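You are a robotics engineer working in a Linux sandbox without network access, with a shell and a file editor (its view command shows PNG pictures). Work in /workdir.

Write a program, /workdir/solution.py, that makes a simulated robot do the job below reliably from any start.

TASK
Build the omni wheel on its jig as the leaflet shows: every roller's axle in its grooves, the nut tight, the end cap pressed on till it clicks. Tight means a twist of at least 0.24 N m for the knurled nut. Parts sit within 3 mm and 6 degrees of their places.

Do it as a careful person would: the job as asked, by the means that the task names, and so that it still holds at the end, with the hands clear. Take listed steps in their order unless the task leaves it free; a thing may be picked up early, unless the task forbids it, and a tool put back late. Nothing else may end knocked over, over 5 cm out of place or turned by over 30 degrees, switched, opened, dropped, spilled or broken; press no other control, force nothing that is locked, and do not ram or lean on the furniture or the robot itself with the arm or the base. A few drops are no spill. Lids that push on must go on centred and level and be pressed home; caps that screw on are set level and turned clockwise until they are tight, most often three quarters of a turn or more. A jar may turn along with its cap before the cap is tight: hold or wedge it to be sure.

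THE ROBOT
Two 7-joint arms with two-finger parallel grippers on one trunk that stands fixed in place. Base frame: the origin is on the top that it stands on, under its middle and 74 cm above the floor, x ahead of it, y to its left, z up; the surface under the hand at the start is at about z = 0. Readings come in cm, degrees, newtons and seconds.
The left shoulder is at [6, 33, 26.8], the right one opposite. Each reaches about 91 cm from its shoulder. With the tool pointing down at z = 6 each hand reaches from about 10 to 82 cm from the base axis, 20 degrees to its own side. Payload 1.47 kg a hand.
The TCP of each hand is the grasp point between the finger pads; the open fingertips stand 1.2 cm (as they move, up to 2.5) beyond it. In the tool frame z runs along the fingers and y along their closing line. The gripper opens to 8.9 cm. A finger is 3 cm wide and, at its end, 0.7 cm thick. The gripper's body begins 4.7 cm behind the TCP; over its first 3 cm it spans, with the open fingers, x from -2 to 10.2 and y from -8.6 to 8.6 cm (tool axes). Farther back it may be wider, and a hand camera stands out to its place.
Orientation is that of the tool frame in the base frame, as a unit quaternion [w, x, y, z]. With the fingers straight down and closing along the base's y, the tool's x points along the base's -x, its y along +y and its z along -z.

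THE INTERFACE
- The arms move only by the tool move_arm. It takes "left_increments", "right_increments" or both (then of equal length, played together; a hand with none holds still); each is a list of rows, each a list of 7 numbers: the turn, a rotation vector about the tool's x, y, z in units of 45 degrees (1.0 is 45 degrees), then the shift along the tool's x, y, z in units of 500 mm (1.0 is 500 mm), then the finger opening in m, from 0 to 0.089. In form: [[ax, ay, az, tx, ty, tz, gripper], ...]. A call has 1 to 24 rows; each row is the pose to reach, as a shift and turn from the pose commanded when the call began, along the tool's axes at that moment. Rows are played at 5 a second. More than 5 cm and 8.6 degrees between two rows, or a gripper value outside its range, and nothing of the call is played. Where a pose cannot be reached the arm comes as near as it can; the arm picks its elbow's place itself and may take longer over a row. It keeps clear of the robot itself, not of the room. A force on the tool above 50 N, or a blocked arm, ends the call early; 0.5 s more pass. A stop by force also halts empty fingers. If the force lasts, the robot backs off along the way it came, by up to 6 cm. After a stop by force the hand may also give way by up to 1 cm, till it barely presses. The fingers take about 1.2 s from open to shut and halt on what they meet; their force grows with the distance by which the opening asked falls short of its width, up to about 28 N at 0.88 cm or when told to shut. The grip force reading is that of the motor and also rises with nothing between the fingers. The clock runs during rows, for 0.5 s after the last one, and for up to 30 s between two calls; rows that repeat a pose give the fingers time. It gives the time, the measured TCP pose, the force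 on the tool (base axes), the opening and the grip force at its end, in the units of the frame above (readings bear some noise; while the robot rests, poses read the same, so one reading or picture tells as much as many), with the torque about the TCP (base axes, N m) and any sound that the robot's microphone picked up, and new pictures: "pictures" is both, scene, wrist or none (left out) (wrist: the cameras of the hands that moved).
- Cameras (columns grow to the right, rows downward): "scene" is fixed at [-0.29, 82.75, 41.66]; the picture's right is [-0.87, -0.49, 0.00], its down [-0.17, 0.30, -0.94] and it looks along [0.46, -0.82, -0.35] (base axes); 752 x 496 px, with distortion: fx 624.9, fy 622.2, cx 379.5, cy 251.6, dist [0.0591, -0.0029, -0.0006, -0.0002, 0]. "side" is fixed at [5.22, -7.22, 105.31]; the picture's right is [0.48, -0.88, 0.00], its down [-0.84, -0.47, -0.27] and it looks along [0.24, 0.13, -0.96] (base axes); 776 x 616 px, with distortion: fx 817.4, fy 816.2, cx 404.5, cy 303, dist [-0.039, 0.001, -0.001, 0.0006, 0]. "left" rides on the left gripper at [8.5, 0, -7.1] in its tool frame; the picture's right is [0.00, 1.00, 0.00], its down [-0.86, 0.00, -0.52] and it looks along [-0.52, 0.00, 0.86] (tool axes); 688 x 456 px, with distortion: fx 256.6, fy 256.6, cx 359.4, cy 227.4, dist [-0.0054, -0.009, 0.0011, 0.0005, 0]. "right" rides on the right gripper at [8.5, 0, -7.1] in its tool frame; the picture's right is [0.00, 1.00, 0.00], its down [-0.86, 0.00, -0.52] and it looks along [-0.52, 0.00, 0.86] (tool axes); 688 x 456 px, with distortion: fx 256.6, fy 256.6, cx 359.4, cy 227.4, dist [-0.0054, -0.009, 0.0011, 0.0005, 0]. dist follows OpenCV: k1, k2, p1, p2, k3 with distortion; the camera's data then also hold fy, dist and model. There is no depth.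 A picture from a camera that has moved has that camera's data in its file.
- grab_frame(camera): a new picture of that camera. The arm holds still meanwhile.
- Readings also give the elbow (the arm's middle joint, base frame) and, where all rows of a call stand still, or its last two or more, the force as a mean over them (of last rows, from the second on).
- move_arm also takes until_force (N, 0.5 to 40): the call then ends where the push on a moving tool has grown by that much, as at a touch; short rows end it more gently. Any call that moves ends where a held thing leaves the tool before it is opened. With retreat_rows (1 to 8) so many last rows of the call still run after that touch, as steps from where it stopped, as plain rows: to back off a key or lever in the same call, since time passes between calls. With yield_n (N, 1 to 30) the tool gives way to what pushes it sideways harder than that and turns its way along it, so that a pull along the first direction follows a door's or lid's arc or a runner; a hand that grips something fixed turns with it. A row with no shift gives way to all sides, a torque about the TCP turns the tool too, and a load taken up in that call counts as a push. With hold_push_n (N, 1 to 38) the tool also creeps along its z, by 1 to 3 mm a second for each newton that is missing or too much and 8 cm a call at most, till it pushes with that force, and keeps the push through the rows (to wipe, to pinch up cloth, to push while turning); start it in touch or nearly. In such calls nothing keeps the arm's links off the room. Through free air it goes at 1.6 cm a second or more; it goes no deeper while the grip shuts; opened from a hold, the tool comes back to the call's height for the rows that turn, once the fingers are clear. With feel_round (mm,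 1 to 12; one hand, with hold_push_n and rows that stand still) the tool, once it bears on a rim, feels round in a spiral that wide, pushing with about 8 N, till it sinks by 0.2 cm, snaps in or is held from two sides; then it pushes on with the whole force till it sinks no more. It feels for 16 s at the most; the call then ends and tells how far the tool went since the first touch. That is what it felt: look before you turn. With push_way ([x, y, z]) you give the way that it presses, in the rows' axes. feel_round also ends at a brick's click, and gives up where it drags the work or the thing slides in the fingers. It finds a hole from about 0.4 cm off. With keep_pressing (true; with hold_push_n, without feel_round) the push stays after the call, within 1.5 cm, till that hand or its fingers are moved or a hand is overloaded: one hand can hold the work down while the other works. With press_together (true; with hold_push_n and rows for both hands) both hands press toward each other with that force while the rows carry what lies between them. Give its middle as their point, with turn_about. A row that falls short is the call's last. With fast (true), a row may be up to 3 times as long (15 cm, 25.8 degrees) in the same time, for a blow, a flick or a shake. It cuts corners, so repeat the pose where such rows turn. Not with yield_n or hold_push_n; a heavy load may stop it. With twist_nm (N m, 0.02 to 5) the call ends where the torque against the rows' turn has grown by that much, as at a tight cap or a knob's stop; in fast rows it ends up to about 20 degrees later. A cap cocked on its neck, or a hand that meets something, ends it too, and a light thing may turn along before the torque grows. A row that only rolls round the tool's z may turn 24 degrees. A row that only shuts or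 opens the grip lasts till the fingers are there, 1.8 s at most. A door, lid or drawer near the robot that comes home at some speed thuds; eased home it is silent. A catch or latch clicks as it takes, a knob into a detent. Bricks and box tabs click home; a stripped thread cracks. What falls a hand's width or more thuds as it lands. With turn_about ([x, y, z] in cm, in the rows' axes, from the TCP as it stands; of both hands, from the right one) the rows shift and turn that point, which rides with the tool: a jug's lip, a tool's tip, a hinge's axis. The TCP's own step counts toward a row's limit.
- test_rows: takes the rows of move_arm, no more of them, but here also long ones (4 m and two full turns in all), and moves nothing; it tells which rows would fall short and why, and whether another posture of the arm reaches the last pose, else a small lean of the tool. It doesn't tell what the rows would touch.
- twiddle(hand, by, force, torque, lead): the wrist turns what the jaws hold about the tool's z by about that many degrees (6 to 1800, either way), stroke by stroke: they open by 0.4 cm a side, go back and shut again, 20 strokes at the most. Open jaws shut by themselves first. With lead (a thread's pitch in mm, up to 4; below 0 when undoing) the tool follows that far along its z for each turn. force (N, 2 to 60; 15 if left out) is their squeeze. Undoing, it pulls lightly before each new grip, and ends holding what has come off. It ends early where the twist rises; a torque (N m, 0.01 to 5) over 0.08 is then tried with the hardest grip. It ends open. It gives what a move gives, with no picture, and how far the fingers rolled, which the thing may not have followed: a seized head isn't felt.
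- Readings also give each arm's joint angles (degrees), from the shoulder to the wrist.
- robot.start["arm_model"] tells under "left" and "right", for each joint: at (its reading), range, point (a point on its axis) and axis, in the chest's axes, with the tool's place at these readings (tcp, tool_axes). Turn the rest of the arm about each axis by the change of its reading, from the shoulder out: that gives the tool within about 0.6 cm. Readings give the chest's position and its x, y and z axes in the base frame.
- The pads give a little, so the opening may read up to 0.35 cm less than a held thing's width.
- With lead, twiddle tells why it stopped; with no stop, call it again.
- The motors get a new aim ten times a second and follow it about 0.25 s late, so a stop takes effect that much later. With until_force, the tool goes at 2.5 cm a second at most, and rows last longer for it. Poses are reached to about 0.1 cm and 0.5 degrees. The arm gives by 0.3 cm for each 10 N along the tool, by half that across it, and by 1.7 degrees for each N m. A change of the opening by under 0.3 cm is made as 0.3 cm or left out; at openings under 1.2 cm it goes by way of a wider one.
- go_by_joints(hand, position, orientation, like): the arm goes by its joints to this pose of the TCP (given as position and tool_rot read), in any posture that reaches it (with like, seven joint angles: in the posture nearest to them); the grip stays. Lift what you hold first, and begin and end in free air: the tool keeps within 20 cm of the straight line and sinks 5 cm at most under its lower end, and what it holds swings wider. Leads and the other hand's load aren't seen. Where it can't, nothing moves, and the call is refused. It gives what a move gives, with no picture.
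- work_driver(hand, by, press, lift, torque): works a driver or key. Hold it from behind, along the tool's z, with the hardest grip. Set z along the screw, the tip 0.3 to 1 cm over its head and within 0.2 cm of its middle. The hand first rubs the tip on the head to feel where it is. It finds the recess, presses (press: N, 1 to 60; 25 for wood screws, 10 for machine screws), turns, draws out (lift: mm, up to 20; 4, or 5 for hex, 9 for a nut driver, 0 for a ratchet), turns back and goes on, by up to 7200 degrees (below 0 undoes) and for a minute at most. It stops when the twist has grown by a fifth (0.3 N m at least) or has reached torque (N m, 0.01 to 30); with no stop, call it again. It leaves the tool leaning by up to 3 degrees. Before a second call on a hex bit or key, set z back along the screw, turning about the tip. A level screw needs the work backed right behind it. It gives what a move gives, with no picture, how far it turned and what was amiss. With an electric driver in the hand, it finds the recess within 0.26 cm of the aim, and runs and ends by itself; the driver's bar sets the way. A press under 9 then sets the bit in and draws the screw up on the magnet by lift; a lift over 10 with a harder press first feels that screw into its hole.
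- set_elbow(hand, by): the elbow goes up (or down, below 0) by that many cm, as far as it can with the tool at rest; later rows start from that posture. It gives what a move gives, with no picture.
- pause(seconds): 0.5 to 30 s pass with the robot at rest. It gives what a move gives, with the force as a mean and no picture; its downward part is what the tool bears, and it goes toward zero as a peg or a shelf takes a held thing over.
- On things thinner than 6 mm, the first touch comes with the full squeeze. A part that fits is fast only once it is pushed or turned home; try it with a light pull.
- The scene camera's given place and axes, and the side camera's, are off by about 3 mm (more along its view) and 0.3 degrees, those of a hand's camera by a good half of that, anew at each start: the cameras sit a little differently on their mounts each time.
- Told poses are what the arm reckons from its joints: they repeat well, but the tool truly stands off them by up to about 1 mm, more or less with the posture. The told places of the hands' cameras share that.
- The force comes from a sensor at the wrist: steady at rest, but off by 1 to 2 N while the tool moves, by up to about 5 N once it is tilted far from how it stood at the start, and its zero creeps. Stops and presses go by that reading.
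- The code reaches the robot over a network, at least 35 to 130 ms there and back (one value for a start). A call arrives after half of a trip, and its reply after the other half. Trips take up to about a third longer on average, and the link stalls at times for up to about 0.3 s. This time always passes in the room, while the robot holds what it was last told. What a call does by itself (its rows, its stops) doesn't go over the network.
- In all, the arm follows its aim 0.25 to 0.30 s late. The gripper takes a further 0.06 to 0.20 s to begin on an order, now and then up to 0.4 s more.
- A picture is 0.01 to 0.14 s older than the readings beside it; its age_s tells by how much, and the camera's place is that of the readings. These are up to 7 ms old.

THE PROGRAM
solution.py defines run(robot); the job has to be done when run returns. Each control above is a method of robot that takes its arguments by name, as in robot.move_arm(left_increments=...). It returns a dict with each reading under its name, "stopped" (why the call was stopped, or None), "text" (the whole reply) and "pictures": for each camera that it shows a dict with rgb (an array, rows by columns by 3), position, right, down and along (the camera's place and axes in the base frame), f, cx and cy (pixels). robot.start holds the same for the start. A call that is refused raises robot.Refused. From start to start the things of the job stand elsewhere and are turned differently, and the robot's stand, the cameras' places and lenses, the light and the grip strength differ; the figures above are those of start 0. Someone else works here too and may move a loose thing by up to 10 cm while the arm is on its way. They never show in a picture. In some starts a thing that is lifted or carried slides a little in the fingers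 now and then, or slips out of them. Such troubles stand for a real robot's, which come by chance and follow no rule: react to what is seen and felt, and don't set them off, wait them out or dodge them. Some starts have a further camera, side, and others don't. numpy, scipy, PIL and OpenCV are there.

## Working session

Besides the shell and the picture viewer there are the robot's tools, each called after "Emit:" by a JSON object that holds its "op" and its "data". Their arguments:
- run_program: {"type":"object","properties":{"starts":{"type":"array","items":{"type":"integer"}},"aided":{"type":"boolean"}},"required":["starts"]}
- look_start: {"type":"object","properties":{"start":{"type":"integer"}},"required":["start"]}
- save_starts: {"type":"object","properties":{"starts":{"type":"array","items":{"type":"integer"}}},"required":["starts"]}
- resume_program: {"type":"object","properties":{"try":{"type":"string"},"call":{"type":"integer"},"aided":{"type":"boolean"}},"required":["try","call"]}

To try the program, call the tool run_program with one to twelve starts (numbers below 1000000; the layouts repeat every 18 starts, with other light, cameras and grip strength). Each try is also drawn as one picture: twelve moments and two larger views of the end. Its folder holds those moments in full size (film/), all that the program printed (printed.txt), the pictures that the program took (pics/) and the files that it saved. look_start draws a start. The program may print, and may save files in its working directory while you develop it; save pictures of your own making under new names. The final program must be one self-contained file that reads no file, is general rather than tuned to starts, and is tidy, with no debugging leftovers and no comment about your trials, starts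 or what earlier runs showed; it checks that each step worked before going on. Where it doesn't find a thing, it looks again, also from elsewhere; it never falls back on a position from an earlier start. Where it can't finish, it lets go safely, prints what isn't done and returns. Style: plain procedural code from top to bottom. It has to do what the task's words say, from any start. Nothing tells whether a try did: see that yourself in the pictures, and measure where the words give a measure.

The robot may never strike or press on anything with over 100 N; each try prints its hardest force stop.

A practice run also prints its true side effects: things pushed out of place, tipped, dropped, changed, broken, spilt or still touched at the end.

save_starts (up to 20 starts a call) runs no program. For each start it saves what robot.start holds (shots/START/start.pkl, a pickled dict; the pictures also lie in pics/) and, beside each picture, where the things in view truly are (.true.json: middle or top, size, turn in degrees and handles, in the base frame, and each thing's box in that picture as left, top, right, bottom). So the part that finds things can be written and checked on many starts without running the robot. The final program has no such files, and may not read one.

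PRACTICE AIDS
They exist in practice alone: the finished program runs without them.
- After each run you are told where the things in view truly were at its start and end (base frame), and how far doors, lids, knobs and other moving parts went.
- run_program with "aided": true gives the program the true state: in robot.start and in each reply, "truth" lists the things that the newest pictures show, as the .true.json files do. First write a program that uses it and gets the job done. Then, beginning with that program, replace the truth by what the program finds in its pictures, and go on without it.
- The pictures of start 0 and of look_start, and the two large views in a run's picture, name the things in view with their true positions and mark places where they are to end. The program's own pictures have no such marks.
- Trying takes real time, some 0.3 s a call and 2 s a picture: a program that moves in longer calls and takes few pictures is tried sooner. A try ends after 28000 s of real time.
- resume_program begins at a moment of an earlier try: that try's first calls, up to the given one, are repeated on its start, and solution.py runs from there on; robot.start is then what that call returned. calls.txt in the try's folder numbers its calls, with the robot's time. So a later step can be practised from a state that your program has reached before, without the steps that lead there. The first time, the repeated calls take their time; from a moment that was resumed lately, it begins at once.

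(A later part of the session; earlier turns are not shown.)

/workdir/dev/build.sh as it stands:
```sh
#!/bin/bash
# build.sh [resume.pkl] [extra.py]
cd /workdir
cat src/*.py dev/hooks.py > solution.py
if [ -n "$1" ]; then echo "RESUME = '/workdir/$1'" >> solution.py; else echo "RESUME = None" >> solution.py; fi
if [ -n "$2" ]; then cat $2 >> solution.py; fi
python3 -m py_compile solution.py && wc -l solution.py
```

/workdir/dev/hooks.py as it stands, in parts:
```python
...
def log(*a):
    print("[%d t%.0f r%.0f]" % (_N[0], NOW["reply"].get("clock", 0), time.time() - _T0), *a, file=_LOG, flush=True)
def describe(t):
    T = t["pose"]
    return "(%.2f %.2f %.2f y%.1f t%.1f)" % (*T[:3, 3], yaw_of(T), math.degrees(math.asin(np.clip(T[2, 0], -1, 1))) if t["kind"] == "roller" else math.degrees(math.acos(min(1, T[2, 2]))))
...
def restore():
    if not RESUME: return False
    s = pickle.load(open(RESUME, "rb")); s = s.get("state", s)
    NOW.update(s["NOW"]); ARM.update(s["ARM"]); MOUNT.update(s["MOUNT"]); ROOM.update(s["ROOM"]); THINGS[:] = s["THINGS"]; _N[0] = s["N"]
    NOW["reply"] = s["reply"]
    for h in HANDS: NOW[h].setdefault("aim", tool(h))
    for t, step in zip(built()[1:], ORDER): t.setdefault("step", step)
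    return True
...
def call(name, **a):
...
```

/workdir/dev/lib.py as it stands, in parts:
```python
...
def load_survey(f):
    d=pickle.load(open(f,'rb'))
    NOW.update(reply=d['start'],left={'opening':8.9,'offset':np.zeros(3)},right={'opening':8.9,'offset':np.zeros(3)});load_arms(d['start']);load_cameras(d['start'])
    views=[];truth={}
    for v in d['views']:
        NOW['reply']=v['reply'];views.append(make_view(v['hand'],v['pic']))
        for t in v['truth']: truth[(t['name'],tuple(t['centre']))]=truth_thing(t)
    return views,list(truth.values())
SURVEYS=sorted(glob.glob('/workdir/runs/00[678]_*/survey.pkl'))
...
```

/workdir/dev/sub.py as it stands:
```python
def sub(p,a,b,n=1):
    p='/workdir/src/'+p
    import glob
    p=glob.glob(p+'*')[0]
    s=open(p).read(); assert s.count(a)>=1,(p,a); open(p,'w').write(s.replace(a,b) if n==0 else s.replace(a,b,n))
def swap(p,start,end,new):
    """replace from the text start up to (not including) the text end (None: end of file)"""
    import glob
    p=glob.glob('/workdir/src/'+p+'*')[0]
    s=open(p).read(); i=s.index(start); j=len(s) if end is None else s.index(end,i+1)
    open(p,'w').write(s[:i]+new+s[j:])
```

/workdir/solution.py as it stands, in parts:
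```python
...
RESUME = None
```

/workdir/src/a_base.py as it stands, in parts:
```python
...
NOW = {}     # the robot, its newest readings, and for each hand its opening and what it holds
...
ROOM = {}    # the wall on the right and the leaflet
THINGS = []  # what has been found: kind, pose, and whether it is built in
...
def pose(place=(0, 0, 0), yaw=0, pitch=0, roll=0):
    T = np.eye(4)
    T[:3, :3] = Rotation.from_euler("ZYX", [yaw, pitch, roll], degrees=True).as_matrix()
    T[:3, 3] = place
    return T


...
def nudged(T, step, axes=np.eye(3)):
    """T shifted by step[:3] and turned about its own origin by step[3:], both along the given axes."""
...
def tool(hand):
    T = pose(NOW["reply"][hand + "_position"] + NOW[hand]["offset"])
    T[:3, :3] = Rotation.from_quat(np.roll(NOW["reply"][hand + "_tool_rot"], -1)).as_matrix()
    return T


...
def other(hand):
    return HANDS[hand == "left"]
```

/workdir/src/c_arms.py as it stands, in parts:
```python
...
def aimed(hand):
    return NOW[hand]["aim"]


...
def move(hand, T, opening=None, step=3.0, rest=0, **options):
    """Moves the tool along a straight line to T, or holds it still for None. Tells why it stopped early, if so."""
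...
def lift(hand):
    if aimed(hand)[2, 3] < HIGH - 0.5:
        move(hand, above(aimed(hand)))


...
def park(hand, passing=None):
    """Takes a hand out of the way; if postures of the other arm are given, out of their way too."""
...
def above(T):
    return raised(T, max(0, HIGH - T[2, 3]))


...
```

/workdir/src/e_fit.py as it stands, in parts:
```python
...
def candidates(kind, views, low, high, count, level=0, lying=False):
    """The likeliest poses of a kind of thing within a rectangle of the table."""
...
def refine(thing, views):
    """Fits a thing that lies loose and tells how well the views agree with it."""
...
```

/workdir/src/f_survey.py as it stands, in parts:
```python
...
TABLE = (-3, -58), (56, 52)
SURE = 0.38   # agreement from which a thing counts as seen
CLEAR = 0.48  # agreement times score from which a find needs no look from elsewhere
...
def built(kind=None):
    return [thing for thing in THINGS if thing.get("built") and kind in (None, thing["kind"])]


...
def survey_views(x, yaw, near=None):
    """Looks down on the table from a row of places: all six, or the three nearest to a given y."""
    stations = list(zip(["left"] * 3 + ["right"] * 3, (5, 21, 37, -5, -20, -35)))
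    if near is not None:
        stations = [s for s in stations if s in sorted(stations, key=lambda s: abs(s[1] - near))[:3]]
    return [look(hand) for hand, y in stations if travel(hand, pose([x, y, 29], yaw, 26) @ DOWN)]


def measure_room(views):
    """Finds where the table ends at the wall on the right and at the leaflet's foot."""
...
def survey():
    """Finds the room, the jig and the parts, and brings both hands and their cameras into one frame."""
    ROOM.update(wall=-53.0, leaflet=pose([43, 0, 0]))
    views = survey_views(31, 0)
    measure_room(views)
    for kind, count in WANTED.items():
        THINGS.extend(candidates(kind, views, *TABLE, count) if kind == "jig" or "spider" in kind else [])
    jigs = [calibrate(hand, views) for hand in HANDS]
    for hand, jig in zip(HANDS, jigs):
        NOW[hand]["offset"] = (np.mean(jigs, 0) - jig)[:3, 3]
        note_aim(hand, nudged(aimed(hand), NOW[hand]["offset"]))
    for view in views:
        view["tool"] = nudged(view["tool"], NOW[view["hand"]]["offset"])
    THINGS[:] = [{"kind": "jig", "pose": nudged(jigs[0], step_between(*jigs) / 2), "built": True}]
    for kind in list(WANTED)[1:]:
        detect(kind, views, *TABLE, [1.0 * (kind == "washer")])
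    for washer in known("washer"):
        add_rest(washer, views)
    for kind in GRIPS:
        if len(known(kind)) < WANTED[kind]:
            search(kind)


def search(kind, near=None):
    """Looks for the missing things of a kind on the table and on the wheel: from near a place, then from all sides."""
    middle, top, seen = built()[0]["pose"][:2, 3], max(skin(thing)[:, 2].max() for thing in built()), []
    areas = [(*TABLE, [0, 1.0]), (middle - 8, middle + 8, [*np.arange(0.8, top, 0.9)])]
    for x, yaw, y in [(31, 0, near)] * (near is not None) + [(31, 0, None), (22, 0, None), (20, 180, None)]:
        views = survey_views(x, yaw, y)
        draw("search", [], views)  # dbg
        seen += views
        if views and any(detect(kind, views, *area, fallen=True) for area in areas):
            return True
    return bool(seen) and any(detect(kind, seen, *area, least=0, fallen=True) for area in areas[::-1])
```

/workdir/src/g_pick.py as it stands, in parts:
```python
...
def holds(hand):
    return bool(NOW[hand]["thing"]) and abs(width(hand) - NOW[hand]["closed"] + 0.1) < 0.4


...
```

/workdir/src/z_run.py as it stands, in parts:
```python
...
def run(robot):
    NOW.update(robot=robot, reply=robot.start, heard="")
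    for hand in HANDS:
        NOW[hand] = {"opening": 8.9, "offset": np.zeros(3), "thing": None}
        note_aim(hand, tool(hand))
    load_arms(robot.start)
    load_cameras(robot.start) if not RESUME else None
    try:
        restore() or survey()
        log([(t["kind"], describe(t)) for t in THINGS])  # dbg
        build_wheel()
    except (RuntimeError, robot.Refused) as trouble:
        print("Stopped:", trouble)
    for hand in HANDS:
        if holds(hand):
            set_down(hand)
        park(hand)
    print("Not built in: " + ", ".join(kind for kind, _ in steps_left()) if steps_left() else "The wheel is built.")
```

```bash
cd /workdir && cat > /tmp/e.py <<'EOF'
exec(open('/workdir/dev/sub.py').read())
sub('z_', "load_cameras(robot.start) if not RESUME else None", "load_cameras(robot.start)")
sub('z_', "restore() or survey()", "survey()")
sub('z_', "except (RuntimeError, robot.Refused) as trouble:", "except (RuntimeError, LookupError, ValueError, robot.Refused) as trouble:")
s=open('/workdir/dev/hooks.py').read()
s+='''_survey, _load_cameras = survey, load_cameras
def survey(): restore() or _survey()
def load_cameras(start): RESUME or _load_cameras(start)
'''
open('/workdir/dev/hooks.py','w').write(s)
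swap('f_', '''    views = survey_views(31, 0)
    measure_room''', '''    jigs = [calibrate''', '''    views = []
    for x, yaw in VIEWPOINTS:
        views += survey_views(x, yaw)
        measure_room(views)
        found = [(refine(jig, views), jig) for jig in candidates("jig", views, *TABLE, 2)]
        log("jig", [(round(m, 2), describe(t)) for m, t in found])  # dbg
        if found and max(merit for merit, _ in found) > SURE / 2:
            break
    else:
        raise RuntimeError("the jig is not to be found")
    THINGS.append(max(found, key=lambda find: find[0])[1])
    for kind in ("inner spider", "middle spider", "outer spider"):
        THINGS.extend(candidates(kind, views, *TABLE, 1))
''')
sub('f_', '''[(31, 0, near)] * (near is not None) + [(31, 0, None), (22, 0, None), (20, 180, None)]:''', '''[(*VIEWPOINTS[0], near)] * (near is not None) + [(*point, None) for point in VIEWPOINTS]:''')
sub('f_', '''SURE = 0.38 ''', '''VIEWPOINTS = (31, 0), (22, 0), (20, 180)  # x and turn of the hands for a row of looks at the table
SURE = 0.38 ''')
EOF
python3 /tmp/e.py; cat > dev/u5.py <<'EOF'
exec(open('/workdir/dev/lib.py').read())
for f in SURVEYS:
    THINGS.clear(); views,truth=load_survey(f)
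    ROOM.update(wall=-53.0, leaflet=pose([43, 0, 0])); measure_room(views)
    c=candidates("jig", views, *TABLE, 2)
    print([(round(t['score'],2),describe(t),round(refine(t,views),2),describe(t)) for t in c])
EOF
python3 dev/u5.py | sed 's/np.float..//g'
```

```text
[((1.49), '(28.80 5.40 0.00 y0.0 t0.0)', (0.67), '(28.83 5.47 0.00 y0.2 t0.0)'), ((0.91), '(6.80 32.60 0.00 y30.0 t0.0)', (0.12), '(6.81 32.61 0.00 y30.8 t0.0)')]
[((1.3), '(29.00 0.60 0.00 y0.0 t0.0)', (0.68), '(28.82 0.47 0.00 y0.1 t0.0)'), ((0.91), '(6.80 -32.40 0.00 y75.0 t0.0)', (0.14), '(6.70 -32.47 0.00 y76.7 t0.0)')]
[((1.17), '(28.80 5.40 0.00 y0.0 t0.0)', (0.6), '(28.88 5.25 -0.00 y0.5 t0.0)'), ((0.92), '(7.00 -32.20 0.00 y75.0 t0.0)', (0.18), '(7.03 -32.17 0.00 y75.4 t0.0)')]
[((1.42), '(29.00 5.20 0.00 y0.0 t0.0)', (0.83), '(28.95 5.28 -0.00 y-0.3 t0.0)'), ((0.89), '(6.80 -32.60 0.00 y75.0 t0.0)', (0.15), '(6.64 -32.54 0.00 y75.1 t0.0)')]
[((1.32), '(29.00 5.60 0.00 y0.0 t0.0)', (0.69), '(28.93 5.58 -0.00 y0.1 t0.0)'), ((0.93), '(6.80 -32.40 0.00 y80.0 t0.0)', (0.21), '(6.81 -32.40 0.00 y78.6 t0.0)')]
[((1.37), '(29.00 5.40 0.00 y0.0 t0.0)', (0.6), '(29.13 5.33 -0.00 y-0.0 t0.0)'), ((0.89), '(6.40 -32.60 0.00 y60.0 t0.0)', (0.13), '(6.36 -32.76 0.00 y60.4 t0.0)')]
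[((1.36), '(28.80 -4.80 0.00 y0.0 t0.0)', (0.7), '(28.77 -4.81 -0.00 y0.2 t0.0)'), ((0.9), '(6.80 -32.80 0.00 y70.0 t0.0)', (0.16), '(6.75 -32.85 0.00 y69.9 t0.0)')]
[((1.39), '(29.00 5.40 0.00 y0.0 t0.0)', (0.7), '(29.09 5.51 -0.00 y-0.2 t0.0)'), ((0.91), '(7.00 33.60 0.00 y70.0 t0.0)', (0.18), '(7.00 33.59 -0.00 y70.8 t0.0)')]
[((1.41), '(24.00 -10.00 0.00 y0.0 t0.0)', (0.72), '(24.01 -9.97 -0.00 y-0.3 t0.0)'), ((0.92), '(24.00 -7.80 0.00 y0.0 t0.0)', (0.28), '(24.02 -7.44 -0.00 y-0.8 t0.0)')]
[((1.39), '(28.80 5.20 0.00 y0.0 t0.0)', (0.79), '(28.89 5.24 -0.00 y0.2 t0.0)'), ((0.9), '(6.80 33.20 0.00 y70.0 t0.0)', (0.19), '(6.74 33.11 -0.00 y70.7 t0.0)')]
[((1.25), '(29.00 5.40 0.00 y0.0 t0.0)', (0.61), '(29.02 5.50 -0.00 y0.3 t0.0)'), ((0.9), '(29.20 3.40 0.00 y0.0 t0.0)', (0.27), '(29.01 3.37 -0.00 y0.2 t0.0)')]
[((1.53), '(28.80 5.40 0.00 y0.0 t0.0)', (0.85), '(28.85 5.40 -0.00 y0.0 t0.0)'), ((0.9), '(6.80 -32.60 0.00 y75.0 t0.0)', (0.17), '(6.79 -32.57 0.00 y73.0 t0.0)')]
[((1.43), '(29.00 5.40 0.00 y0.0 t0.0)', (0.71), '(28.83 5.32 -0.00 y-0.1 t0.0)'), ((0.9), '(7.00 -32.60 0.00 y75.0 t0.0)', (0.16), '(6.99 -32.74 0.00 y73.4 t0.0)')]
[((1.49), '(24.20 0.40 0.00 y0.0 t0.0)', (0.68), '(23.97 0.44 -0.00 y0.1 t0.0)'), ((0.92), '(49.00 16.20 0.00 y0.0 t0.0)', (0.34), '(49.13 16.17 0.00 y-0.0 t0.0)')]
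[((1.48), '(29.00 5.40 0.00 y0.0 t0.0)', (0.79), '(29.05 5.33 -0.00 y-0.2 t0.0)'), ((0.91), '(7.20 33.20 0.00 y70.0 t0.0)', (0.19), '(7.17 33.20 0.00 y70.5 t0.0)')]
[((1.35), '(24.00 0.40 0.00 y0.0 t0.0)', (0.66), '(23.90 0.26 -0.00 y-0.3 t0.0)'), ((0.9), '(7.00 33.20 0.00 y65.0 t0.0)', (0.16), '(7.01 33.27 -0.00 y63.0 t0.0)')]
[((1.12), '(23.80 0.60 0.00 y0.0 t0.0)', (0.56), '(23.78 0.55 -0.00 y-0.0 t0.0)'), ((0.89), '(6.60 -32.60 0.00 y70.0 t0.0)', (0.13), '(6.56 -32.44 0.00 y69.3 t0.0)')]
[((1.2), '(28.80 5.40 0.00 y0.0 t0.0)', (0.66), '(28.82 5.32 -0.00 y-0.0 t0.0)'), ((0.9), '(6.80 33.20 0.00 y70.0 t0.0)', (0.2), '(6.88 33.22 -0.00 y71.4 t0.0)')]
```

```bash
cd /workdir && cat > /tmp/e.py <<'EOF'
exec(open('/workdir/dev/sub.py').read())
sub('f_', "> SURE / 2:", "> SURE:")
sub('f_', "    ROOM.update(wall=-53.0, leaflet=pose([43, 0, 0]))\n", "    ROOM.update(wall=-53.0, leaflet=pose([43, 0, 0]))  # narrow bounds for the arms until the room is measured\n")
EOF
python3 /tmp/e.py; cat > dev/final.sh <<'EOF'
#!/bin/bash
cd /workdir
cat src/*.py | grep -v '# dbg' > solution.py
python3 -m py_compile solution.py && wc -l solution.py
EOF
chmod +x dev/final.sh; dev/final.sh; python3 -m pyflakes solution.py 2>&1 | head; grep -n "log(\|draw(\|checkpoint\|describe\|versus\|forces(\|RESUME\|open(" solution.py; awk 'length>120' solution.py | wc -l; awk 'length>130 {print FNR": "length}' solution.py | tr '\n' ' '; python3 - <<'EOF'
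import ast,re
s=open('/workdir/solution.py').read(); t=ast.parse(s)
names=[n.name for n in t.body if isinstance(n,ast.FunctionDef)]+[x.id for n in t.body if isinstance(n,ast.Assign) for x in n.targets if isinstance(x,ast.Name)]
print([n for n in names if len(re.findall(r'\b'+n+r'\b',s))<2])
import builtins,symtable
top=set(names)|{'functools','itertools','math','cv2','np','inv','norm','cKDTree','Rotation'}|set(dir(builtins))
def walk(st):
    for sy in st.get_symbols():
        if sy.is_global() and sy.get_name() not in top: print('undefined',st.get_name(),sy.get_name())
    for c in st.get_children(): walk(c)
walk(symtable.symtable(s,'s','exec'))
for f in t.body:
    if isinstance(f,ast.FunctionDef):
        st={n.id for n in ast.walk(f) if isinstance(n,ast.Name) and isinstance(n.ctx,ast.Store)}|{a.arg for a in f.args.args}
        ld={n.id for n in ast.walk(f) if isinstance(n,ast.Name) and isinstance(n.ctx,ast.Load)}
        if st-ld-{'_'}: print('unused',f.name,st-ld-{'_'})
        if (st&set(names)): print('shadows',f.name,st&set(names))
EOF
```

```text
1605 solution.py
python3.13: No module named pyflakes
528:    level = np.log(image + 0.03)
19
766: 134 []
undefined top y
undefined top z
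undefined top s
undefined top k
shadows shape {'outline'}
shadows gap_between_arms {'apart'}
shadows postures {'run', 'lift', 'swing'}
shadows way_to {'run'}
shadows swing_to {'run'}
shadows go_over {'run'}
shadows fit {'calibrate'}
shadows calibrate {'survey'}
```

```bash
cd /workdir && cat > dev/x_stress.py <<'EOF'
_travel = travel
_RNG = []
def travel(hand, *poses):
    if NOW[hand]["thing"] and holds(hand):
        if not _RNG: _RNG.append(np.random.default_rng(int(abs(built()[0]["pose"][0, 3]) * 1e5)))
        rng = _RNG[0]
        if rng.random() < 0.17:
            park(other(hand)); lift(hand)
            here = aimed(hand); way = (above(poses[0]) - here)[:3, 3] * [1, 1, 0]
            s = rng.uniform(0, 0.9)
            if norm(way) > 1:
                move(hand, nudged(here, way * s))
                log("NOTE FORCED DROP", NOW[hand]["thing"]["kind"], tool(hand)[:3, 3])
                move(hand, nudged(aimed(hand), way / norm(way) * 8), opening=min(8.9, NOW[hand]["closed"] + 1.2), step=2.0)
                call("pause", seconds=1)
    return _travel(hand, *poses)
EOF
dev/build.sh "" dev/x_stress.py
```

```text
1741 solution.py
```

Emit:
{"op": "run_program", "data": {"starts": [60,61,62,64,65,66], "aided": true}}

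```text
start 60: the program ran to its end; ended at 1094 s after 564 calls; force stops 0; side effects: none; picture: runs/033_start60/film.png
truly, at the start (base frame, cm): drive hub middle [41.3, -7.1, 4.5], turned 114.0 degrees; inner spider middle [10.4, -18.4, 0.8], turned -94.0 degrees; middle spider middle [36.2, -20.0, 1.5], turned -110.0 degrees; outer spider middle [32.7, -45.6, 0.5], turned -10.0 degrees; clamp washer middle [44.8, 13.5, 1.2], turned -78.0 degrees; roller middle [12.0, -4.5, 1.4], turned 140.0 degrees; roller middle [24.5, 18.3, 2.0], turned -90.0 degrees; roller middle [36.8, 1.4, 1.4], turned -15.0 degrees; roller middle [25.5, -9.0, 2.2], turned 95.0 degrees; roller middle [33.2, 23.7, 2.0], turned -87.0 degrees; roller middle [14.4, 17.8, 1.4], turned -78.0 degrees; roller middle [33.6, 14.5, 2.0], turned -87.0 degrees; roller middle [14.5, 3.0, 1.4], turned -66.0 degrees; knurled nut middle [42.4, -0.3, 0.7], turned -176.0 degrees; end cap middle [30.7, 2.8, 0.8], turned -69.0 degrees; roller holder middle [33.5, 16.8, 1.1], turned -87.0 degrees
truly, at the end (base frame, cm): drive hub middle [29.0, -4.5, 7.3], turned 85.0 degrees; inner spider middle [29.0, -4.5, 4.2], turned -6.0 degrees; middle spider middle [29.0, -4.5, 6.5], turned -96.0 degrees; outer spider middle [29.0, -4.5, 8.4], turned -6.0 degrees; clamp washer middle [29.0, -4.6, 9.1], turned -136.0 degrees; roller middle [32.8, -1.5, 7.8], turned -141.0 degrees; roller middle [26.0, -0.7, 7.8], turned -51.0 degrees; roller middle [24.2, -4.0, 4.9], turned -6.0 degrees; roller middle [33.8, -5.0, 4.9], turned 174.0 degrees; roller middle [32.1, -8.3, 7.8], turned 129.0 degrees; roller middle [25.3, -7.6, 7.8], turned -141.0 degrees; roller middle [29.4, 0.4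, 4.9], turned -96.0 degrees; roller middle [28.6, -9.3, 4.9], turned 84.0 degrees; knurled nut middle [29.0, -4.5, 10.0], turned 144.0 degrees; end cap middle [29.0, -4.5, 11.8], turned -75.0 degrees; roller holder middle [33.4, 16.7, 1.1], turned -88.0 degrees
The wheel is built.

start 61: the program ran to its end; ended at 756 s after 328 calls; force stops 0; side effects: none; picture: runs/033_start61/film.png
truly, at the start (base frame, cm): drive hub middle [39.7, 2.9, 4.5], turned 81.0 degrees; inner spider middle [18.3, -5.5, 0.8], turned -17.0 degrees; middle spider middle [40.0, -11.9, 1.5], turned -88.0 degrees; outer spider middle [47.0, -28.8, 0.5], turned -63.0 degrees; clamp washer middle [42.8, 26.4, 1.2], turned -101.0 degrees; roller middle [6.8, 15.8, 1.4], turned 111.0 degrees; roller middle [24.9, 29.8, 2.0], turned -91.0 degrees; roller middle [24.8, 25.2, 2.0], turned -91.0 degrees; roller middle [25.1, 12.8, 1.4], turned -91.0 degrees; roller middle [41.1, 13.1, 1.4], turned 82.0 degrees; roller middle [32.5, 12.8, 1.4], turned -101.0 degrees; roller middle [22.3, 10.6, 1.7], turned -93.0 degrees; roller middle [15.0, 6.0, 1.4], turned -158.0 degrees; knurled nut middle [42.2, 34.9, 0.7], turned -63.0 degrees; end cap middle [44.7, -2.6, 0.8], turned -95.0 degrees; washer rest middle [42.8, 26.4, 0.9], turned -101.0 degrees
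truly, at the end (base frame, cm): drive hub middle [29.0, 5.5, 7.3], turned 89.0 degrees; inner spider middle [19.5, -4.1, 1.2], turned -77.0 degrees; middle spider middle [40.0, -11.9, 1.5], turned -88.0 degrees; outer spider middle [47.0, -28.8, 0.5], turned -63.0 degrees; clamp washer middle [42.8, 26.4, 1.2], turned -101.0 degrees; roller middle [6.8, 15.8, 1.4], turned 111.0 degrees; roller middle [24.9, 29.8, 2.0], turned -91.0 degrees; roller middle [24.8, 25.2, 2.0], turned -91.0 degrees; roller middle [32.2, -21.7, 1.4], turned -93.0 degrees; roller middle [41.1, 13.1, 1.4], turned 82.0 degrees; roller middle [29.1, -8.7, 1.4], turned -91.0 degrees; roller middle [28.9, -16.0, 1.4], turned -92.0 degrees; roller middle [15.0, 6.0, 1.4], turned -158.0 degrees; knurled nut middle [42.2, 34.9, 0.7], turned -63.0 degrees; end cap middle [44.7, -2.6, 0.8], turned -95.0 degrees; roller holder middle [34.5, 26.0, 1.1], turned -90.0 degrees
Stopped: the inner spider could not be built in
Not built in: inner spider, roller, roller, roller, roller, middle spider, roller, roller, roller, roller, outer spider, washer, nut, cap

start 62: the program ran to its end; ended at 1590 s after 785 calls; force stops 0; side effects: none; picture: runs/033_start62/film.png
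truly, at the start (base frame, cm): drive hub middle [38.4, -0.5, 4.5], turned -89.0 degrees; inner spider middle [19.5, -25.0, 0.8], turned -45.0 degrees; middle spider middle [35.3, -24.2, 1.5], turned -88.0 degrees; outer spider middle [20.0, -44.1, 0.5], turned 20.0 degrees; clamp washer middle [38.7, 9.0, 1.2], turned -81.0 degrees; roller middle [21.9, 0.0, 1.4], turned 102.0 degrees; roller middle [8.2, 9.5, 1.4], turned -26.0 degrees; roller middle [9.4, -5.4, 1.4], turned 152.0 degrees; roller middle [7.0, -10.7, 1.4], turned -113.0 degrees; roller middle [30.6, 17.6, 2.0], turned -89.0 degrees; roller middle [38.2, -14.4, 1.4], turned 102.0 degrees; roller middle [30.1, 2.9, 1.9], turned -9.0 degrees; roller middle [10.4, -0.5, 1.4], turned -36.0 degrees; knurled nut middle [33.6, -6.9, 0.7], turned 21.0 degrees; end cap middle [39.9, -9.3, 0.8], turned -138.0 degrees; leaflet middle [53.0, -15.3, 13.3], turned -90.0 degrees
truly, at the end (base frame, cm): drive hub middle [24.0, -9.5, 7.3], turned 176.0 degrees; inner spider middle [24.0, -9.5, 4.2], turned -4.0 degrees; middle spider middle [24.0, -9.5, 6.5], turned -4.0 degrees; outer spider middle [24.0, -9.5, 8.4], turned 86.0 degrees; clamp washer middle [23.9, -9.5, 9.1], turned 102.0 degrees; roller middle [20.8, -5.9, 7.8], turned 131.0 degrees; roller middle [23.7, -14.4, 4.9], turned -94.0 degrees; roller middle [27.6, -6.3, 7.8], turned 41.0 degrees; roller middle [19.2, -9.2, 4.9], turned -4.0 degrees; roller middle [28.9, -9.9, 4.9], turned -4.0 degrees; roller middle [24.3, -4.7, 4.9], turned 86.0 degrees; roller middle [20.4, -12.7, 7.8], turned 41.0 degrees; roller middle [27.2, -13.1, 7.8], turned -49.0 degrees; knurled nut middle [24.0, -9.5, 10.0], turned -31.0 degrees; end cap middle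 [24.0, -9.5, 11.8], turned -142.0 degrees; leaflet middle [53.2, -15.4, 13.3], turned -91.0 degrees
The wheel is built.

start 64: the program ran to its end; ended at 1845 s after 911 calls; force stops 0; side effects: none; picture: runs/033_start64/film.png
truly, at the start (base frame, cm): drive hub middle [9.1, 11.0, 4.5], turned 2.0 degrees; inner spider middle [16.3, -8.3, 0.8], turned -73.0 degrees; middle spider middle [38.3, -6.1, 1.5], turned -109.0 degrees; outer spider middle [28.7, -29.1, 0.5], turned -147.0 degrees; clamp washer middle [44.2, 27.1, 1.2], turned -90.0 degrees; roller middle [23.2, 30.2, 2.0], turned -89.0 degrees; roller middle [17.3, 3.5, 1.4], turned -78.0 degrees; roller middle [42.8, 9.6, 1.4], turned -102.0 degrees; roller middle [23.3, 16.4, 2.0], turned -89.0 degrees; roller middle [29.3, 10.0, 2.2], turned -105.0 degrees; roller middle [34.5, 28.1, 2.0], turned -86.0 degrees; roller middle [34.9, 23.5, 2.0], turned -86.0 degrees; roller middle [35.2, 18.9, 2.0], turned -86.0 degrees; knurled nut middle [14.1, 17.8, 0.7], turned 16.0 degrees; end cap middle [36.4, 11.8, 0.8], turned 70.0 degrees; leaflet middle [57.9, 5.1, 13.3], turned -91.0 degrees
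truly, at the end (base frame, cm): drive hub middle [29.0, 5.5, 7.3], turned -1.0 degrees; inner spider middle [29.0, 5.4, 4.2], turned -91.0 degrees; middle spider middle [29.1, 5.4, 6.5], turned -91.0 degrees; outer spider middle [28.7, -29.1, 0.5], turned -147.0 degrees; clamp washer middle [44.4, 27.4, 1.2], turned -90.0 degrees; roller middle [25.6, 2.0, 7.8], turned -136.0 degrees; roller middle [32.4, 1.9, 7.8], turned 134.0 degrees; roller middle [24.1, 5.5, 4.9], turned 179.0 degrees; roller middle [33.8, 5.4, 4.9], turned 179.0 degrees; roller middle [29.1, 10.3, 4.9], turned 89.0 degrees; roller middle [25.7, 8.9, 7.8], turned 134.0 degrees; roller middle [28.9, 0.6, 4.9], turned -91.0 degrees; roller middle [-4.7, 6.9, 1.4], turned 87.0 degrees; knurled nut middle [14.1, 17.8, 0.7], turned 16.0 degrees; end cap middle [36.4, 11.8, 0.8], turned 70.0 degrees; roller holder middle [34.7, 25.8, 1.1], turned -86.0 degrees
Stopped: the roller is not to be found
Not built in: roller, outer spider, washer, nut, cap

start 65: the program ran to its end; ended at 944 s after 506 calls; force stops 0; side effects: none; picture: runs/033_start65/film.png
truly, at the start (base frame, cm): drive hub middle [43.7, 15.7, 4.5], turned -79.0 degrees; inner spider middle [14.2, -3.7, 0.8], turned -156.0 degrees; middle spider middle [38.8, -10.1, 1.5], turned -77.0 degrees; outer spider middle [23.1, -26.2, 0.5], turned 169.0 degrees; clamp washer middle [43.6, 23.5, 1.2], turned -100.0 degrees; roller middle [18.5, 7.9, 1.4], turned 95.0 degrees; roller middle [24.5, 24.4, 1.9], turned 127.0 degrees; roller middle [21.7, 13.5, 1.4], turned -113.0 degrees; roller middle [43.0, 7.0, 1.4], turned -4.0 degrees; roller middle [34.1, 34.6, 2.0], turned -94.0 degrees; roller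 middle [33.1, 24.1, 1.9], turned -147.0 degrees; roller middle [26.7, -4.1, 1.4], turned 164.0 degrees; roller middle [5.5, 13.6, 1.4], turned 0.0 degrees; knurled nut middle [41.8, 33.8, 0.7], turned -116.0 degrees; end cap middle [32.6, 15.0, 0.8], turned -143.0 degrees; leaflet middle [58.4, 5.5, 13.3], turned -90.0 degrees
truly, at the end (base frame, cm): drive hub middle [29.0, 5.5, 7.3], turned -90.0 degrees; inner spider middle [29.0, 5.5, 4.2], turned -180.0 degrees; middle spider middle [29.0, 5.6, 6.5], turned 0.0 degrees; outer spider middle [23.1, -26.2, 0.5], turned 169.0 degrees; clamp washer middle [43.6, 23.5, 1.2], turned -100.0 degrees; roller middle [4.4, 2.4, 1.4], turned -147.0 degrees; roller middle [25.6, 2.2, 7.8], turned 45.0 degrees; roller middle [29.0, 0.6, 4.9], turned -90.0 degrees; roller middle [25.6, 9.0, 7.8], turned 135.0 degrees; roller middle [24.2, 5.5, 4.9], turned -180.0 degrees; roller middle [32.5, 2.2, 7.8], turned 135.0 degrees; roller middle [33.9, 5.5, 4.9], turned -180.0 degrees; roller middle [29.1, 10.3, 4.9], turned 90.0 degrees; knurled nut middle [41.8, 33.8, 0.7], turned -116.0 degrees; end cap middle [32.6, 15.0, 0.8], turned -143.0 degrees; roller holder middle [33.6, 27.8, 1.1], turned -94.0 degrees
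Stopped: the roller could not be built in
Not built in: roller, outer spider, washer, nut, cap

start 66: the program ran to its end; ended at 927 s after 529 calls; force stops 0; side effects: none; picture: runs/033_start66/film.png
truly, at the start (base frame, cm): drive hub middle [40.7, 8.3, 4.5], turned -174.0 degrees; inner spider middle [20.0, -20.6, 0.8], turned -17.0 degrees; middle spider middle [40.3, -9.8, 1.5], turned -91.0 degrees; outer spider middle [44.0, -31.6, 0.5], turned 163.0 degrees; clamp washer middle [44.3, 28.6, 1.2], turned -77.0 degrees; roller middle [24.5, 32.9, 2.0], turned -90.0 degrees; roller middle [24.5, 28.3, 2.0], turned -90.0 degrees; roller middle [9.6, 2.7, 1.4], turned 101.0 degrees; roller middle [23.4, 16.2, 1.7], turned 177.0 degrees; roller middle [33.5, 33.6, 2.0], turned -94.0 degrees; roller middle [31.6, 13.2, 1.4], turned -44.0 degrees; roller middle [19.9, 7.9, 1.4], turned 4.0 degrees; roller middle [26.3, -5.0, 1.4], turned 10.0 degrees; knurled nut middle [12.5, 10.6, 0.7], turned -125.0 degrees; end cap middle [40.1, 0.4, 0.8], turned 145.0 degrees; washer rest middle [44.3, 28.6, 0.9], turned -77.0 degrees
truly, at the end (base frame, cm): drive hub middle [29.0, 5.5, 7.3], turned 176.0 degrees; inner spider middle [29.0, 5.5, 4.2], turned -4.0 degrees; middle spider middle [29.0, 5.5, 6.5], turned -94.0 degrees; outer spider middle [40.2, -22.9, 0.5], turned 164.0 degrees; clamp washer middle [44.3, 28.6, 1.2], turned -77.0 degrees; roller middle [25.9, 9.3, 7.8], turned -49.0 degrees; roller middle [33.9, 5.1, 4.9], turned 176.0 degrees; roller middle [32.2, 1.9, 7.8], turned 130.0 degrees; roller middle [32.7, 8.6, 7.8], turned 41.0 degrees; roller middle [25.4, 2.4, 7.8], turned 41.0 degrees; roller middle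 [24.2, 5.9, 4.9], turned 176.0 degrees; roller middle [28.6, 0.7, 4.9], turned -94.0 degrees; roller middle [29.3, 10.3, 4.9], turned -94.0 degrees; knurled nut middle [12.5, 10.6, 0.7], turned -125.0 degrees; end cap middle [40.1, 0.4, 0.8], turned 145.0 degrees; roller holder middle [33.0, 26.8, 1.1], turned -94.0 degrees
Stopped: math domain error
Not built in: outer spider, washer, nut, cap
```

```bash
cd /workdir; for d in runs/033_*; do echo == $d; grep -E "FORCED|LOST|not seated|thud" $d/log.txt | sed -E 's/ t[0-9]+ r[0-9]+\]//; s/ +/ /g; s/stopped=.*heard/heard/' | cut -c1-70 | tr '\n' ';' | cut -c1-1500; echo; done
```

```text
== runs/033_start60
[180 NOTE FORCED DROP roller [22.55 -4.4 20.03];[181 move_arm heard: thud;[182 LOST roller (28.36 -9.77 20.04 y24.3 t0.4);[375 NOTE FORCED DROP roller [33.15 15.96 20.02];[376 move_arm heard: thud;[377 LOST roller (33.07 8.00 19.99 y-177.1 t0.2);

== runs/033_start61
[149 NOTE FORCED DROP inner spider [26.56 2.95 19.96];[151 LOST inner spider (32.16 8.63 19.97 y-17.0 t179.9);[163 LOST inner spider (19.63 -4.02 0.00 y12.3 t0.0);[175 LOST inner spider (19.64 -4.03 0.00 y12.6 t0.0);[187 LOST inner spider (19.63 -4.00 0.00 y12.5 t0.0);[199 LOST inner spider (19.63 -4.01 0.00 y12.6 t0.0);[211 LOST inner spider (19.65 -3.99 0.00 y12.6 t0.0);[223 LOST inner spider (19.65 -4.00 0.00 y12.6 t0.0);[235 LOST inner spider (19.62 -4.01 0.00 y12.5 t0.0);[247 LOST inner spider (19.65 -4.02 0.00 y12.6 t0.0);[259 LOST inner spider (19.61 -4.02 0.00 y12.6 t0.0);[271 LOST inner spider (19.64 -4.01 0.00 y12.7 t0.0);[283 LOST inner spider (19.64 -4.04 0.00 y12.3 t0.0);[295 LOST inner spider (19.64 -4.02 0.00 y12.6 t0.0);[307 LOST inner spider (19.63 -4.00 0.00 y12.6 t0.0);[319 LOST inner spider (19.62 -3.98 0.00 y12.7 t0.0);

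== runs/033_start62
[60 NOTE FORCED DROP hub [27.71 -7.2 19.96];[61 move_arm heard: thud, thud;[62 LOST hub (20.95 -11.45 19.99 y88.1 t179.8);[97 LOST hub (37.93 -2.09 -0.00 y85.0 t0.0);[233 NOTE FORCED DROP roller [10.52 5.81 20.05];[234 move_arm heard: thud;[235 LOST roller (14.83 -0.91 20.02 y63.8 t1.0);[296 NOTE FORCED DROP roller [30.4 10.03 19.99];[297 move_arm heard: thud;[298 LOST roller (30.15 1.97 19.99 y-178.9 t-0.0);[484 NOTE FORCED DROP roller [14.39 -8.96 20.02];[485 move_arm heard: thud;[486 LOST roller (22.02 -11.28 19.99 y-120.5 t-20.5);[635 NOTE FORCED DROP washer [30.47 -1.39 19.99];[636 move_arm heard: thud;[637 LOST washer (25.51 -7.63 20.01 y-89.9 t179.8);[691 LOST nut (33.63 -7.10 0.00 y-7.8 t0.0);[709 NOTE FORCED DROP nut [33.18 -7.3 19.99];[710 move_arm heard: thud;[711 LOST nut (25.44 -9.22 20.00 y26.2 t179.9);

== runs/033_start64
[143 LOST roller (16.43 3.12 2.20 y24.0 t10.1);[219 NOTE FORCED DROP roller [40.87 9.15 19.91];[220 move_arm heard: thud;[221 LOST roller (32.99 7.64 19.96 y167.6 t1.0);[253 NOTE FORCED DROP roller [29.37 12.47 19.98];[254 move_arm heard: thud;[255 LOST roller (24.00 6.56 19.99 y4.2 t0.1);[379 LOST middle spider (38.32 -6.18 20.03 y26.3 t179.9);[493 NOTE FORCED DROP roller [32.89 24.88 19.97];[494 move_arm heard: thud | stops so far: 1;[495 LOST roller (29.38 17.78 19.97 y4.6 t-0.0);[671 NOTE FORCED DROP roller [30.61 -5.79 19.95];[672 move_arm heard: thud | stops so far: 2;[673 LOST roller (33.00 1.80 19.96 y-1.3 t4.5);[723 NOTE FORCED DROP roller [34.41 -7.62 19.99];[724 move_arm heard: thud | stops so far: 2;[725 LOST roller (33.10 0.25 19.98 y16.3 t4.7);[757 NOTE FORCED DROP roller [31.18 -7.96 19.97];[758 move_arm heard: thud | stops so far: 2;[759 LOST roller (25.13 -13.27 20.04 y-159.0 t-5.6);[817 LOST roller (-5.20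 8.82 4.59 y137.8 t43.0);

== runs/033_start65
[147 NOTE FORCED DROP roller [23.55 9.06 20.01];[149 LOST roller (30.87 12.18 20.01 y-175.3 t0.6);[175 NOTE FORCED DROP roller [32.8 10.14 20.06];[177 LOST roller (25.18 12.54 20.02 y85.5 t1.0);[330 LOST roller (21.77 13.16 1.62 y145.1 t18.3);

== runs/033_start66
[205 go_by_joints heard: thud | stopped (left hand): the held thing le;[210 LOST roller (20.28 -0.62 19.98 y-33.2 t3.9);[256 go_by_joints heard: thud | stopped (left hand): the held thing le;[261 LOST roller (22.53 -7.95 19.99 y0.4 t5.3);[526 NOTE FORCED DROP outer spider [ 41.31 -24.77 20.09];[527 move_arm heard: thud;
```

```bash
cd /workdir && python3 dev/ev.py 033_start61 150 164 | cut -c1-150 | grep -v "turn in" | head -14; echo; python3 dev/ev.py 033_start65 147 999 | grep -E "FORCED|LOST|detect roller.*merit 0.[4-9]|cost 400|NOTE|POOR" | cut -c1-150 | uniq -f1 | head -30; echo; python3 dev/ev.py 033_start64 757 999 | grep -E "FORCED|LOST|detect roller.*merit 0.[4-9]|plan|NOTE|POOR|pick" | cut -c1-150 | head -20; grep -B3 -m3 "stops so far: [12]" runs/033_start64/log.txt | cut -c1-330 | head -4;  grep -B3 -m1 "stops so far: 2" runs/033_start64/log.txt | cut -c1-330
```

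```text
== 033_start61
151 LOST inner spider (32.16 8.63 19.97 y-17.0 t179.9)
159 detect inner spider (19.39 -4.14 0.00 y13.2 t0.0) score 1.55 merit 0.62
159 detect inner spider (19.50 -4.03 0.35 y12.9 t3.8) score 1.41 merit 0.56
159 detect inner spider (46.52 -27.96 -0.00 y72.2 t0.0) score 0.65 merit 0.00
159 detect inner spider (45.93 -26.82 1.00 y76.1 t0.0) score 0.57 merit 0.00
159 detect inner spider (40.11 -12.09 1.00 y47.0 t0.0) score 0.56 merit 0.00
159 plan inner spider (19.39 -4.14 0.00 y13.2 t0.0) cost 8 left (([0. , -0. , 2.8]), ([-0., 0., 0.]), 6.44, '')
159 plan inner spider (19.39 -4.14 0.00 y13.2 t0.0) cost 8 left (([0. , -0. , 2.8]), ([-0., 0., 0.]), 6.44, '')
159 in the way? inner spider (19.39 -4.14 0.00 y13.2 t0.0) 8 8
159 plan inner spider (19.39 -4.14 0.00 y13.2 t0.0) cost 8 left (([0. , -0. , 2.8]), ([-0., 0., 0.]), 6.44, '')
163 pick (19.39 -4.14 0.00 y13.2 t0.0) -> (19.63 -4.02 0.00 y12.3 t0.0) merit 0.32 | true-est [-0.13 -0.08 0.37] dyaw 0.7 tilt 176
163 LOST inner spider (19.63 -4.02 0.00 y12.3 t0.0)
   repeats: {}

147 NOTE FORCED DROP roller [23.55 9.06 20.01]
149 LOST roller (30.87 12.18 20.01 y-175.3 t0.6)
156 detect roller (21.86 15.32 1.45 y-2.9 t0.2) score 1.53 merit 0.61
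156 detect roller (4.35 2.83 1.48 y116.3 t-16.5) score 1.29 merit 0.46
162 plan roller (21.86 15.32 1.45 y-2.9 t0.2) cost 73 right (([0. , -0. , 1.5]), ([-90., 0., 0.]), 7.6, 'POOR')
162 plan roller (21.86 15.32 1.45 y-2.9 t0.2) cost 72 left (([-0. , -0.4, 1.4]), ([90., -15., 0.]), 7.6, 'POOR')
162 plan roller (21.75 13.50 1.36 y157.7 t1.4) cost 400 None None
162 plan roller (21.86 15.32 1.45 y-2.9 t0.2) cost 94 left (([-0. , -0.4, 1.4]), ([90., -15., 0.]), 7.6, 'POOR')
175 NOTE FORCED DROP roller [32.8 10.14 20.06]
177 LOST roller (25.18 12.54 20.02 y85.5 t1.0)
184 detect roller (24.57 20.17 1.89 y135.8 t-7.8) score 1.41 merit 0.61
184 detect roller (24.57 20.17 1.89 y135.8 t-7.7) score 1.30 merit 0.61
190 plan roller (33.12 24.11 1.82 y124.1 t3.4) cost 132 left (([0.6, -0.5, 2.7]), ([-0., -15., 12.]), 3.55, 'POOR')
190 plan roller (24.53 24.42 1.81 y36.4 t0.5) cost 152 right (([1.2, 0.6, 2.7]), ([180., 0., 12.]), 4.35, 'POOR')
248 plan roller (21.75 13.50 1.36 y157.7 t1.4) cost 400 None None
248 plan roller (21.86 15.32 1.45 y-2.9 t0.2) cost 94 right (([0. , -0. , 1.5]), ([90., 0., 0.]), 7.6, 'POOR')
248 plan roller (33.12 24.11 1.82 y124.1 t3.4) cost 135 left (([0.6, -0.5, 2.7]), ([-0., -15., 12.]), 3.55, 'POOR')
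248 plan roller (24.53 24.42 1.81 y36.4 t0.5) cost 152 right (([1.2, 0.6, 2.7]), ([180., 0., 12.]), 4.35, 'POOR')
330 LOST roller (21.77 13.16 1.62 y145.1 t18.3)
338 detect roller (4.37 2.45 1.27 y115.0 t-0.1) score 1.27 merit 0.49
338 detect roller (4.37 2.45 1.25 y114.6 t0.7) score 1.15 merit 0.49
338 plan roller (4.37 2.45 1.27 y115.0 t-0.1) cost 400 None None
338 plan roller (33.12 24.11 1.82 y124.1 t3.4) cost 133 left (([0.6, -0.5, 2.7]), ([-0., -15., 12.]), 3.55, 'POOR')
338 plan roller (24.53 24.42 1.81 y36.4 t0.5) cost 148 right (([1.2, 0.6, 2.7]), ([0., 0., -12.]), 4.35, 'POOR')
364 plan roller (33.12 24.11 1.82 y124.1 t3.4) cost 133 left (([0.6, -0.5, 2.7]), ([-0., -15., 12.]), 3.55, 'POOR')
364 plan roller (24.53 24.42 1.81 y36.4 t0.5) cost 130 left (([-0.6, -0.5, 2.7]), ([0., 15., 12.]), 4.35, 'POOR')
364 plan roller (4.37 2.45 1.27 y115.0 t-0.1) cost 400 None None
410 plan roller (33.12 24.11 1.82 y124.1 t3.4) cost 132 left (([0.6, -0.5, 2.7]), ([-0., -15., 12.]), 3.55, 'POOR')
410 plan roller (4.37 2.45 1.27 y115.0 t-0.1) cost 400 None None
417 NOTE plan anew [-0.09 0.13 0.1 -9.04 -6. -0.99] 0.29

757 NOTE FORCED DROP roller [31.18 -7.96 19.97]
759 LOST roller (25.13 -13.27 20.04 y-159.0 t-5.6)
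766 detect roller (25.16 -10.26 1.27 y1.6 t3.7) score 1.61 merit 0.76
766 detect roller (25.16 -10.26 1.27 y1.6 t3.6) score 1.27 merit 0.76
766 plan roller (25.16 -10.26 1.27 y1.6 t3.7) cost 10 left (([0. , 0. , 1.8]), ([-0., 0., -0.]), 4.35, '')
766 plan roller (25.16 -10.26 1.27 y1.6 t3.7) cost 10 left (([0. , 0. , 1.8]), ([-0., 0., -0.]), 4.35, '')
766 plan roller (25.16 -10.26 1.27 y1.6 t3.7) cost 10 left (([0. , 0. , 1.8]), ([-0., 0., -0.]), 4.35, '')
773 pick (25.16 -10.26 1.27 y1.6 t3.7) -> (25.16 -10.22 1.34 y2.0 t5.1) merit 0.69 | true-est [-0.06 0.02 0.06] dyaw -1.0 tilt 7
811 plan roller (-3.43 6.81 2.74 y138.0 t-9.3) cost 48 right (([0.8, -0.4, 1.8]), ([180., 0., -12.]), 3.55, '')
817 pick (-3.43 6.81 2.74 y138.0 t-9.3) -> (-5.20 8.82 4.59 y137.8 t43.0) merit 0.26 | true-est [0.5 -1.92 -3.19] dyaw 39.2 tilt 87
817 LOST roller (-5.20 8.82 4.59 y137.8 t43.0)
826 detect roller (32.43 1.87 7.72 y45.6 t6.5) score 1.07 merit 0.59
840 detect roller (25.60 1.93 7.60 y136.4 t-6.1) score 0.97 merit 0.65
868 detect roller (25.74 8.79 8.23 y43.5 t4.3) score 0.96 merit 0.73
882 detect roller (25.58 1.94 7.58 y136.1 t-4.8) score 0.97 merit 0.68
910 detect roller (32.44 1.85 7.78 y46.5 t5.2) score 0.97 merit 0.66
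910 detect roller (25.76 8.90 7.75 y41.9 t8.4) score 0.93 merit 0.69
[466 t897 r976] detect roller (25.85 3.21 7.57 y160.1 t1.1) score 0.66 merit 0.24
[466 t897 r976] detect roller (26.76 3.09 6.89 y144.9 t-13.0) score 0.59 merit 0.19
[466 t897 r976] detect roller (31.63 8.43 9.43 y79.8 t20.0) score 0.59 merit 0.11
[477 t924 r1023]       go_by_joints stopped=stopped (right hand): the arm was blocked; the commanded pose is now the measured one | the right forearm leant on something, up to 13 N | stops so far: 1 | stopped (right hand): the arm was blocked; the commanded pose is now the measured one
[603 t1203 r1363]       go_by_joints stopped=None | stops so far: 1
[605 t1208 r1367]       go_by_joints stopped=None | stops so far: 1
[606 t1211 r1369]       go_by_joints stopped=None | stops so far: 1
[608 t1213 r1371]       go_by_joints stopped=stopped (right hand): the arm was blocked; the commanded pose is now the measured one | the right forearm leant on something, up to 14 N | stops so far: 2 | stopped (right hand): the arm was blocked; the commanded pose is now the measured one
```

```bash
cd /workdir && grep -l "leant" runs/*/log.txt; ls runs/033_start64/*search.pkl | tr '\n' ' '; sed -n '464,482p' runs/033_start64/calls.txt | tr '\n' ';'; python3 dev/ev.py 033_start64 466 484 | grep -v detect | cut -c1-200;  python3 dev/ev.py 033_start64 600 612 | grep -v detect | cut -c1-200; ls runs/033_start64/pics | head -3; ls runs/033_start64/film
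```

```text
runs/032_start57/log.txt
runs/033_start64/log.txt
runs/033_start64/d152_search.pkl runs/033_start64/d228_search.pkl runs/033_start64/d262_search.pkl runs/033_start64/d315_search.pkl runs/033_start64/d329_search.pkl runs/033_start64/d343_search.pkl runs/033_start64/d386_search.pkl runs/033_start64/d452_search.pkl runs/033_start64/d466_search.pkl runs/033_start64/d480_search.pkl runs/033_start64/d501_search.pkl runs/033_start64/d514_search.pkl runs/033_start64/d528_search.pkl runs/033_start64/d542_search.pkl runs/033_start64/d583_search.pkl runs/033_start64/d597_search.pkl runs/033_start64/d611_search.pkl runs/033_start64/d681_search.pkl runs/033_start64/d732_search.pkl runs/033_start64/d766_search.pkl runs/033_start64/d826_search.pkl runs/033_start64/d840_search.pkl runs/033_start64/d854_search.pkl runs/033_start64/d868_search.pkl runs/033_start64/d882_search.pkl runs/033_start64/d896_search.pkl runs/033_start64/d910_search.pkl 464 890.0 s grab_frame;465 897.2 s go_by_joints;466 897.3 s grab_frame;467 904.3 s go_by_joints;468 909.7 s go_by_joints;469 909.8 s grab_frame;470 911.5 s go_by_joints;471 911.6 s grab_frame;472 914.1 s go_by_joints;473 914.2 s grab_frame;474 919.0 s go_by_joints;475 922.1 s go_by_joints;476 922.3 s grab_frame;477 924.0 s go_by_joints;478 924.2 s grab_frame;479 930.7 s go_by_joints;480 930.8 s grab_frame;481 952.4 s go_by_joints;482 955.5 s go_by_joints;== 033_start64
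477 go_by_joints stopped=stopped (right hand): the arm was blocked; the commanded pose is now the measured one | the right forearm leant on something, up to 13 N | stops so far: 1 | stopped 
477 aim right [0.14 0.23 -0.04 0.05 -0.24 -0.22]
479 go_by_joints stopped=None | the right forearm leant on something, up to 11 N | stops so far: 1
480 turn in seat left roller 4 cost 36 gap 0.04
480 turn in seat right roller 4 cost 29 gap 0.13
480 plan roller (34.49 28.05 1.73 y4.3 t3.5) cost 15 left (([0. , -0. , 1.8]), ([180., 0., 0.]), 4.35, '')
481 go_by_joints stopped=None | stops so far: 1
482 go_by_joints stopped=None | stops so far: 1
483 move_arm stopped=None | stops so far: 1
484 move_arm stopped=None | stops so far: 1
   repeats: {}
== 033_start64
601 go_by_joints stopped=None | stops so far: 1
603 go_by_joints stopped=None | stops so far: 1
605 go_by_joints stopped=None | stops so far: 1
606 go_by_joints stopped=None | stops so far: 1
608 go_by_joints stopped=stopped (right hand): the arm was blocked; the commanded pose is now the measured one | the right forearm leant on something, up to 14 N | stops so far: 2 | stopped 
608 aim right [0.21 0.29 0.06 0.36 -0.35 -0.03]
610 go_by_joints stopped=None | the right forearm leant on something, up to 12 N | stops so far: 2
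611 turn in seat left roller 5 cost 25 gap 0.13
611 turn in seat right roller 5 cost 25 gap 0.13
611 plan roller (23.14 30.09 1.65 y0.6 t-3.0) cost 20 right (([0. , -0. , 1.8]), ([180., 0., 0.]), 4.35, '')
611 go over: making room right 16 0
612 go_by_joints stopped=None | stops so far: 2
   repeats: {}
000_left.json
000_left.png
000_right.json
00_0s.png
01_53s.png
02_96s.png
03_196s.png
04_281s.png
05_433s.png
06_597s.png
07_888s.png
08_1059s.png
09_1305s.png
10_1531s.png
11_1845s.png
```

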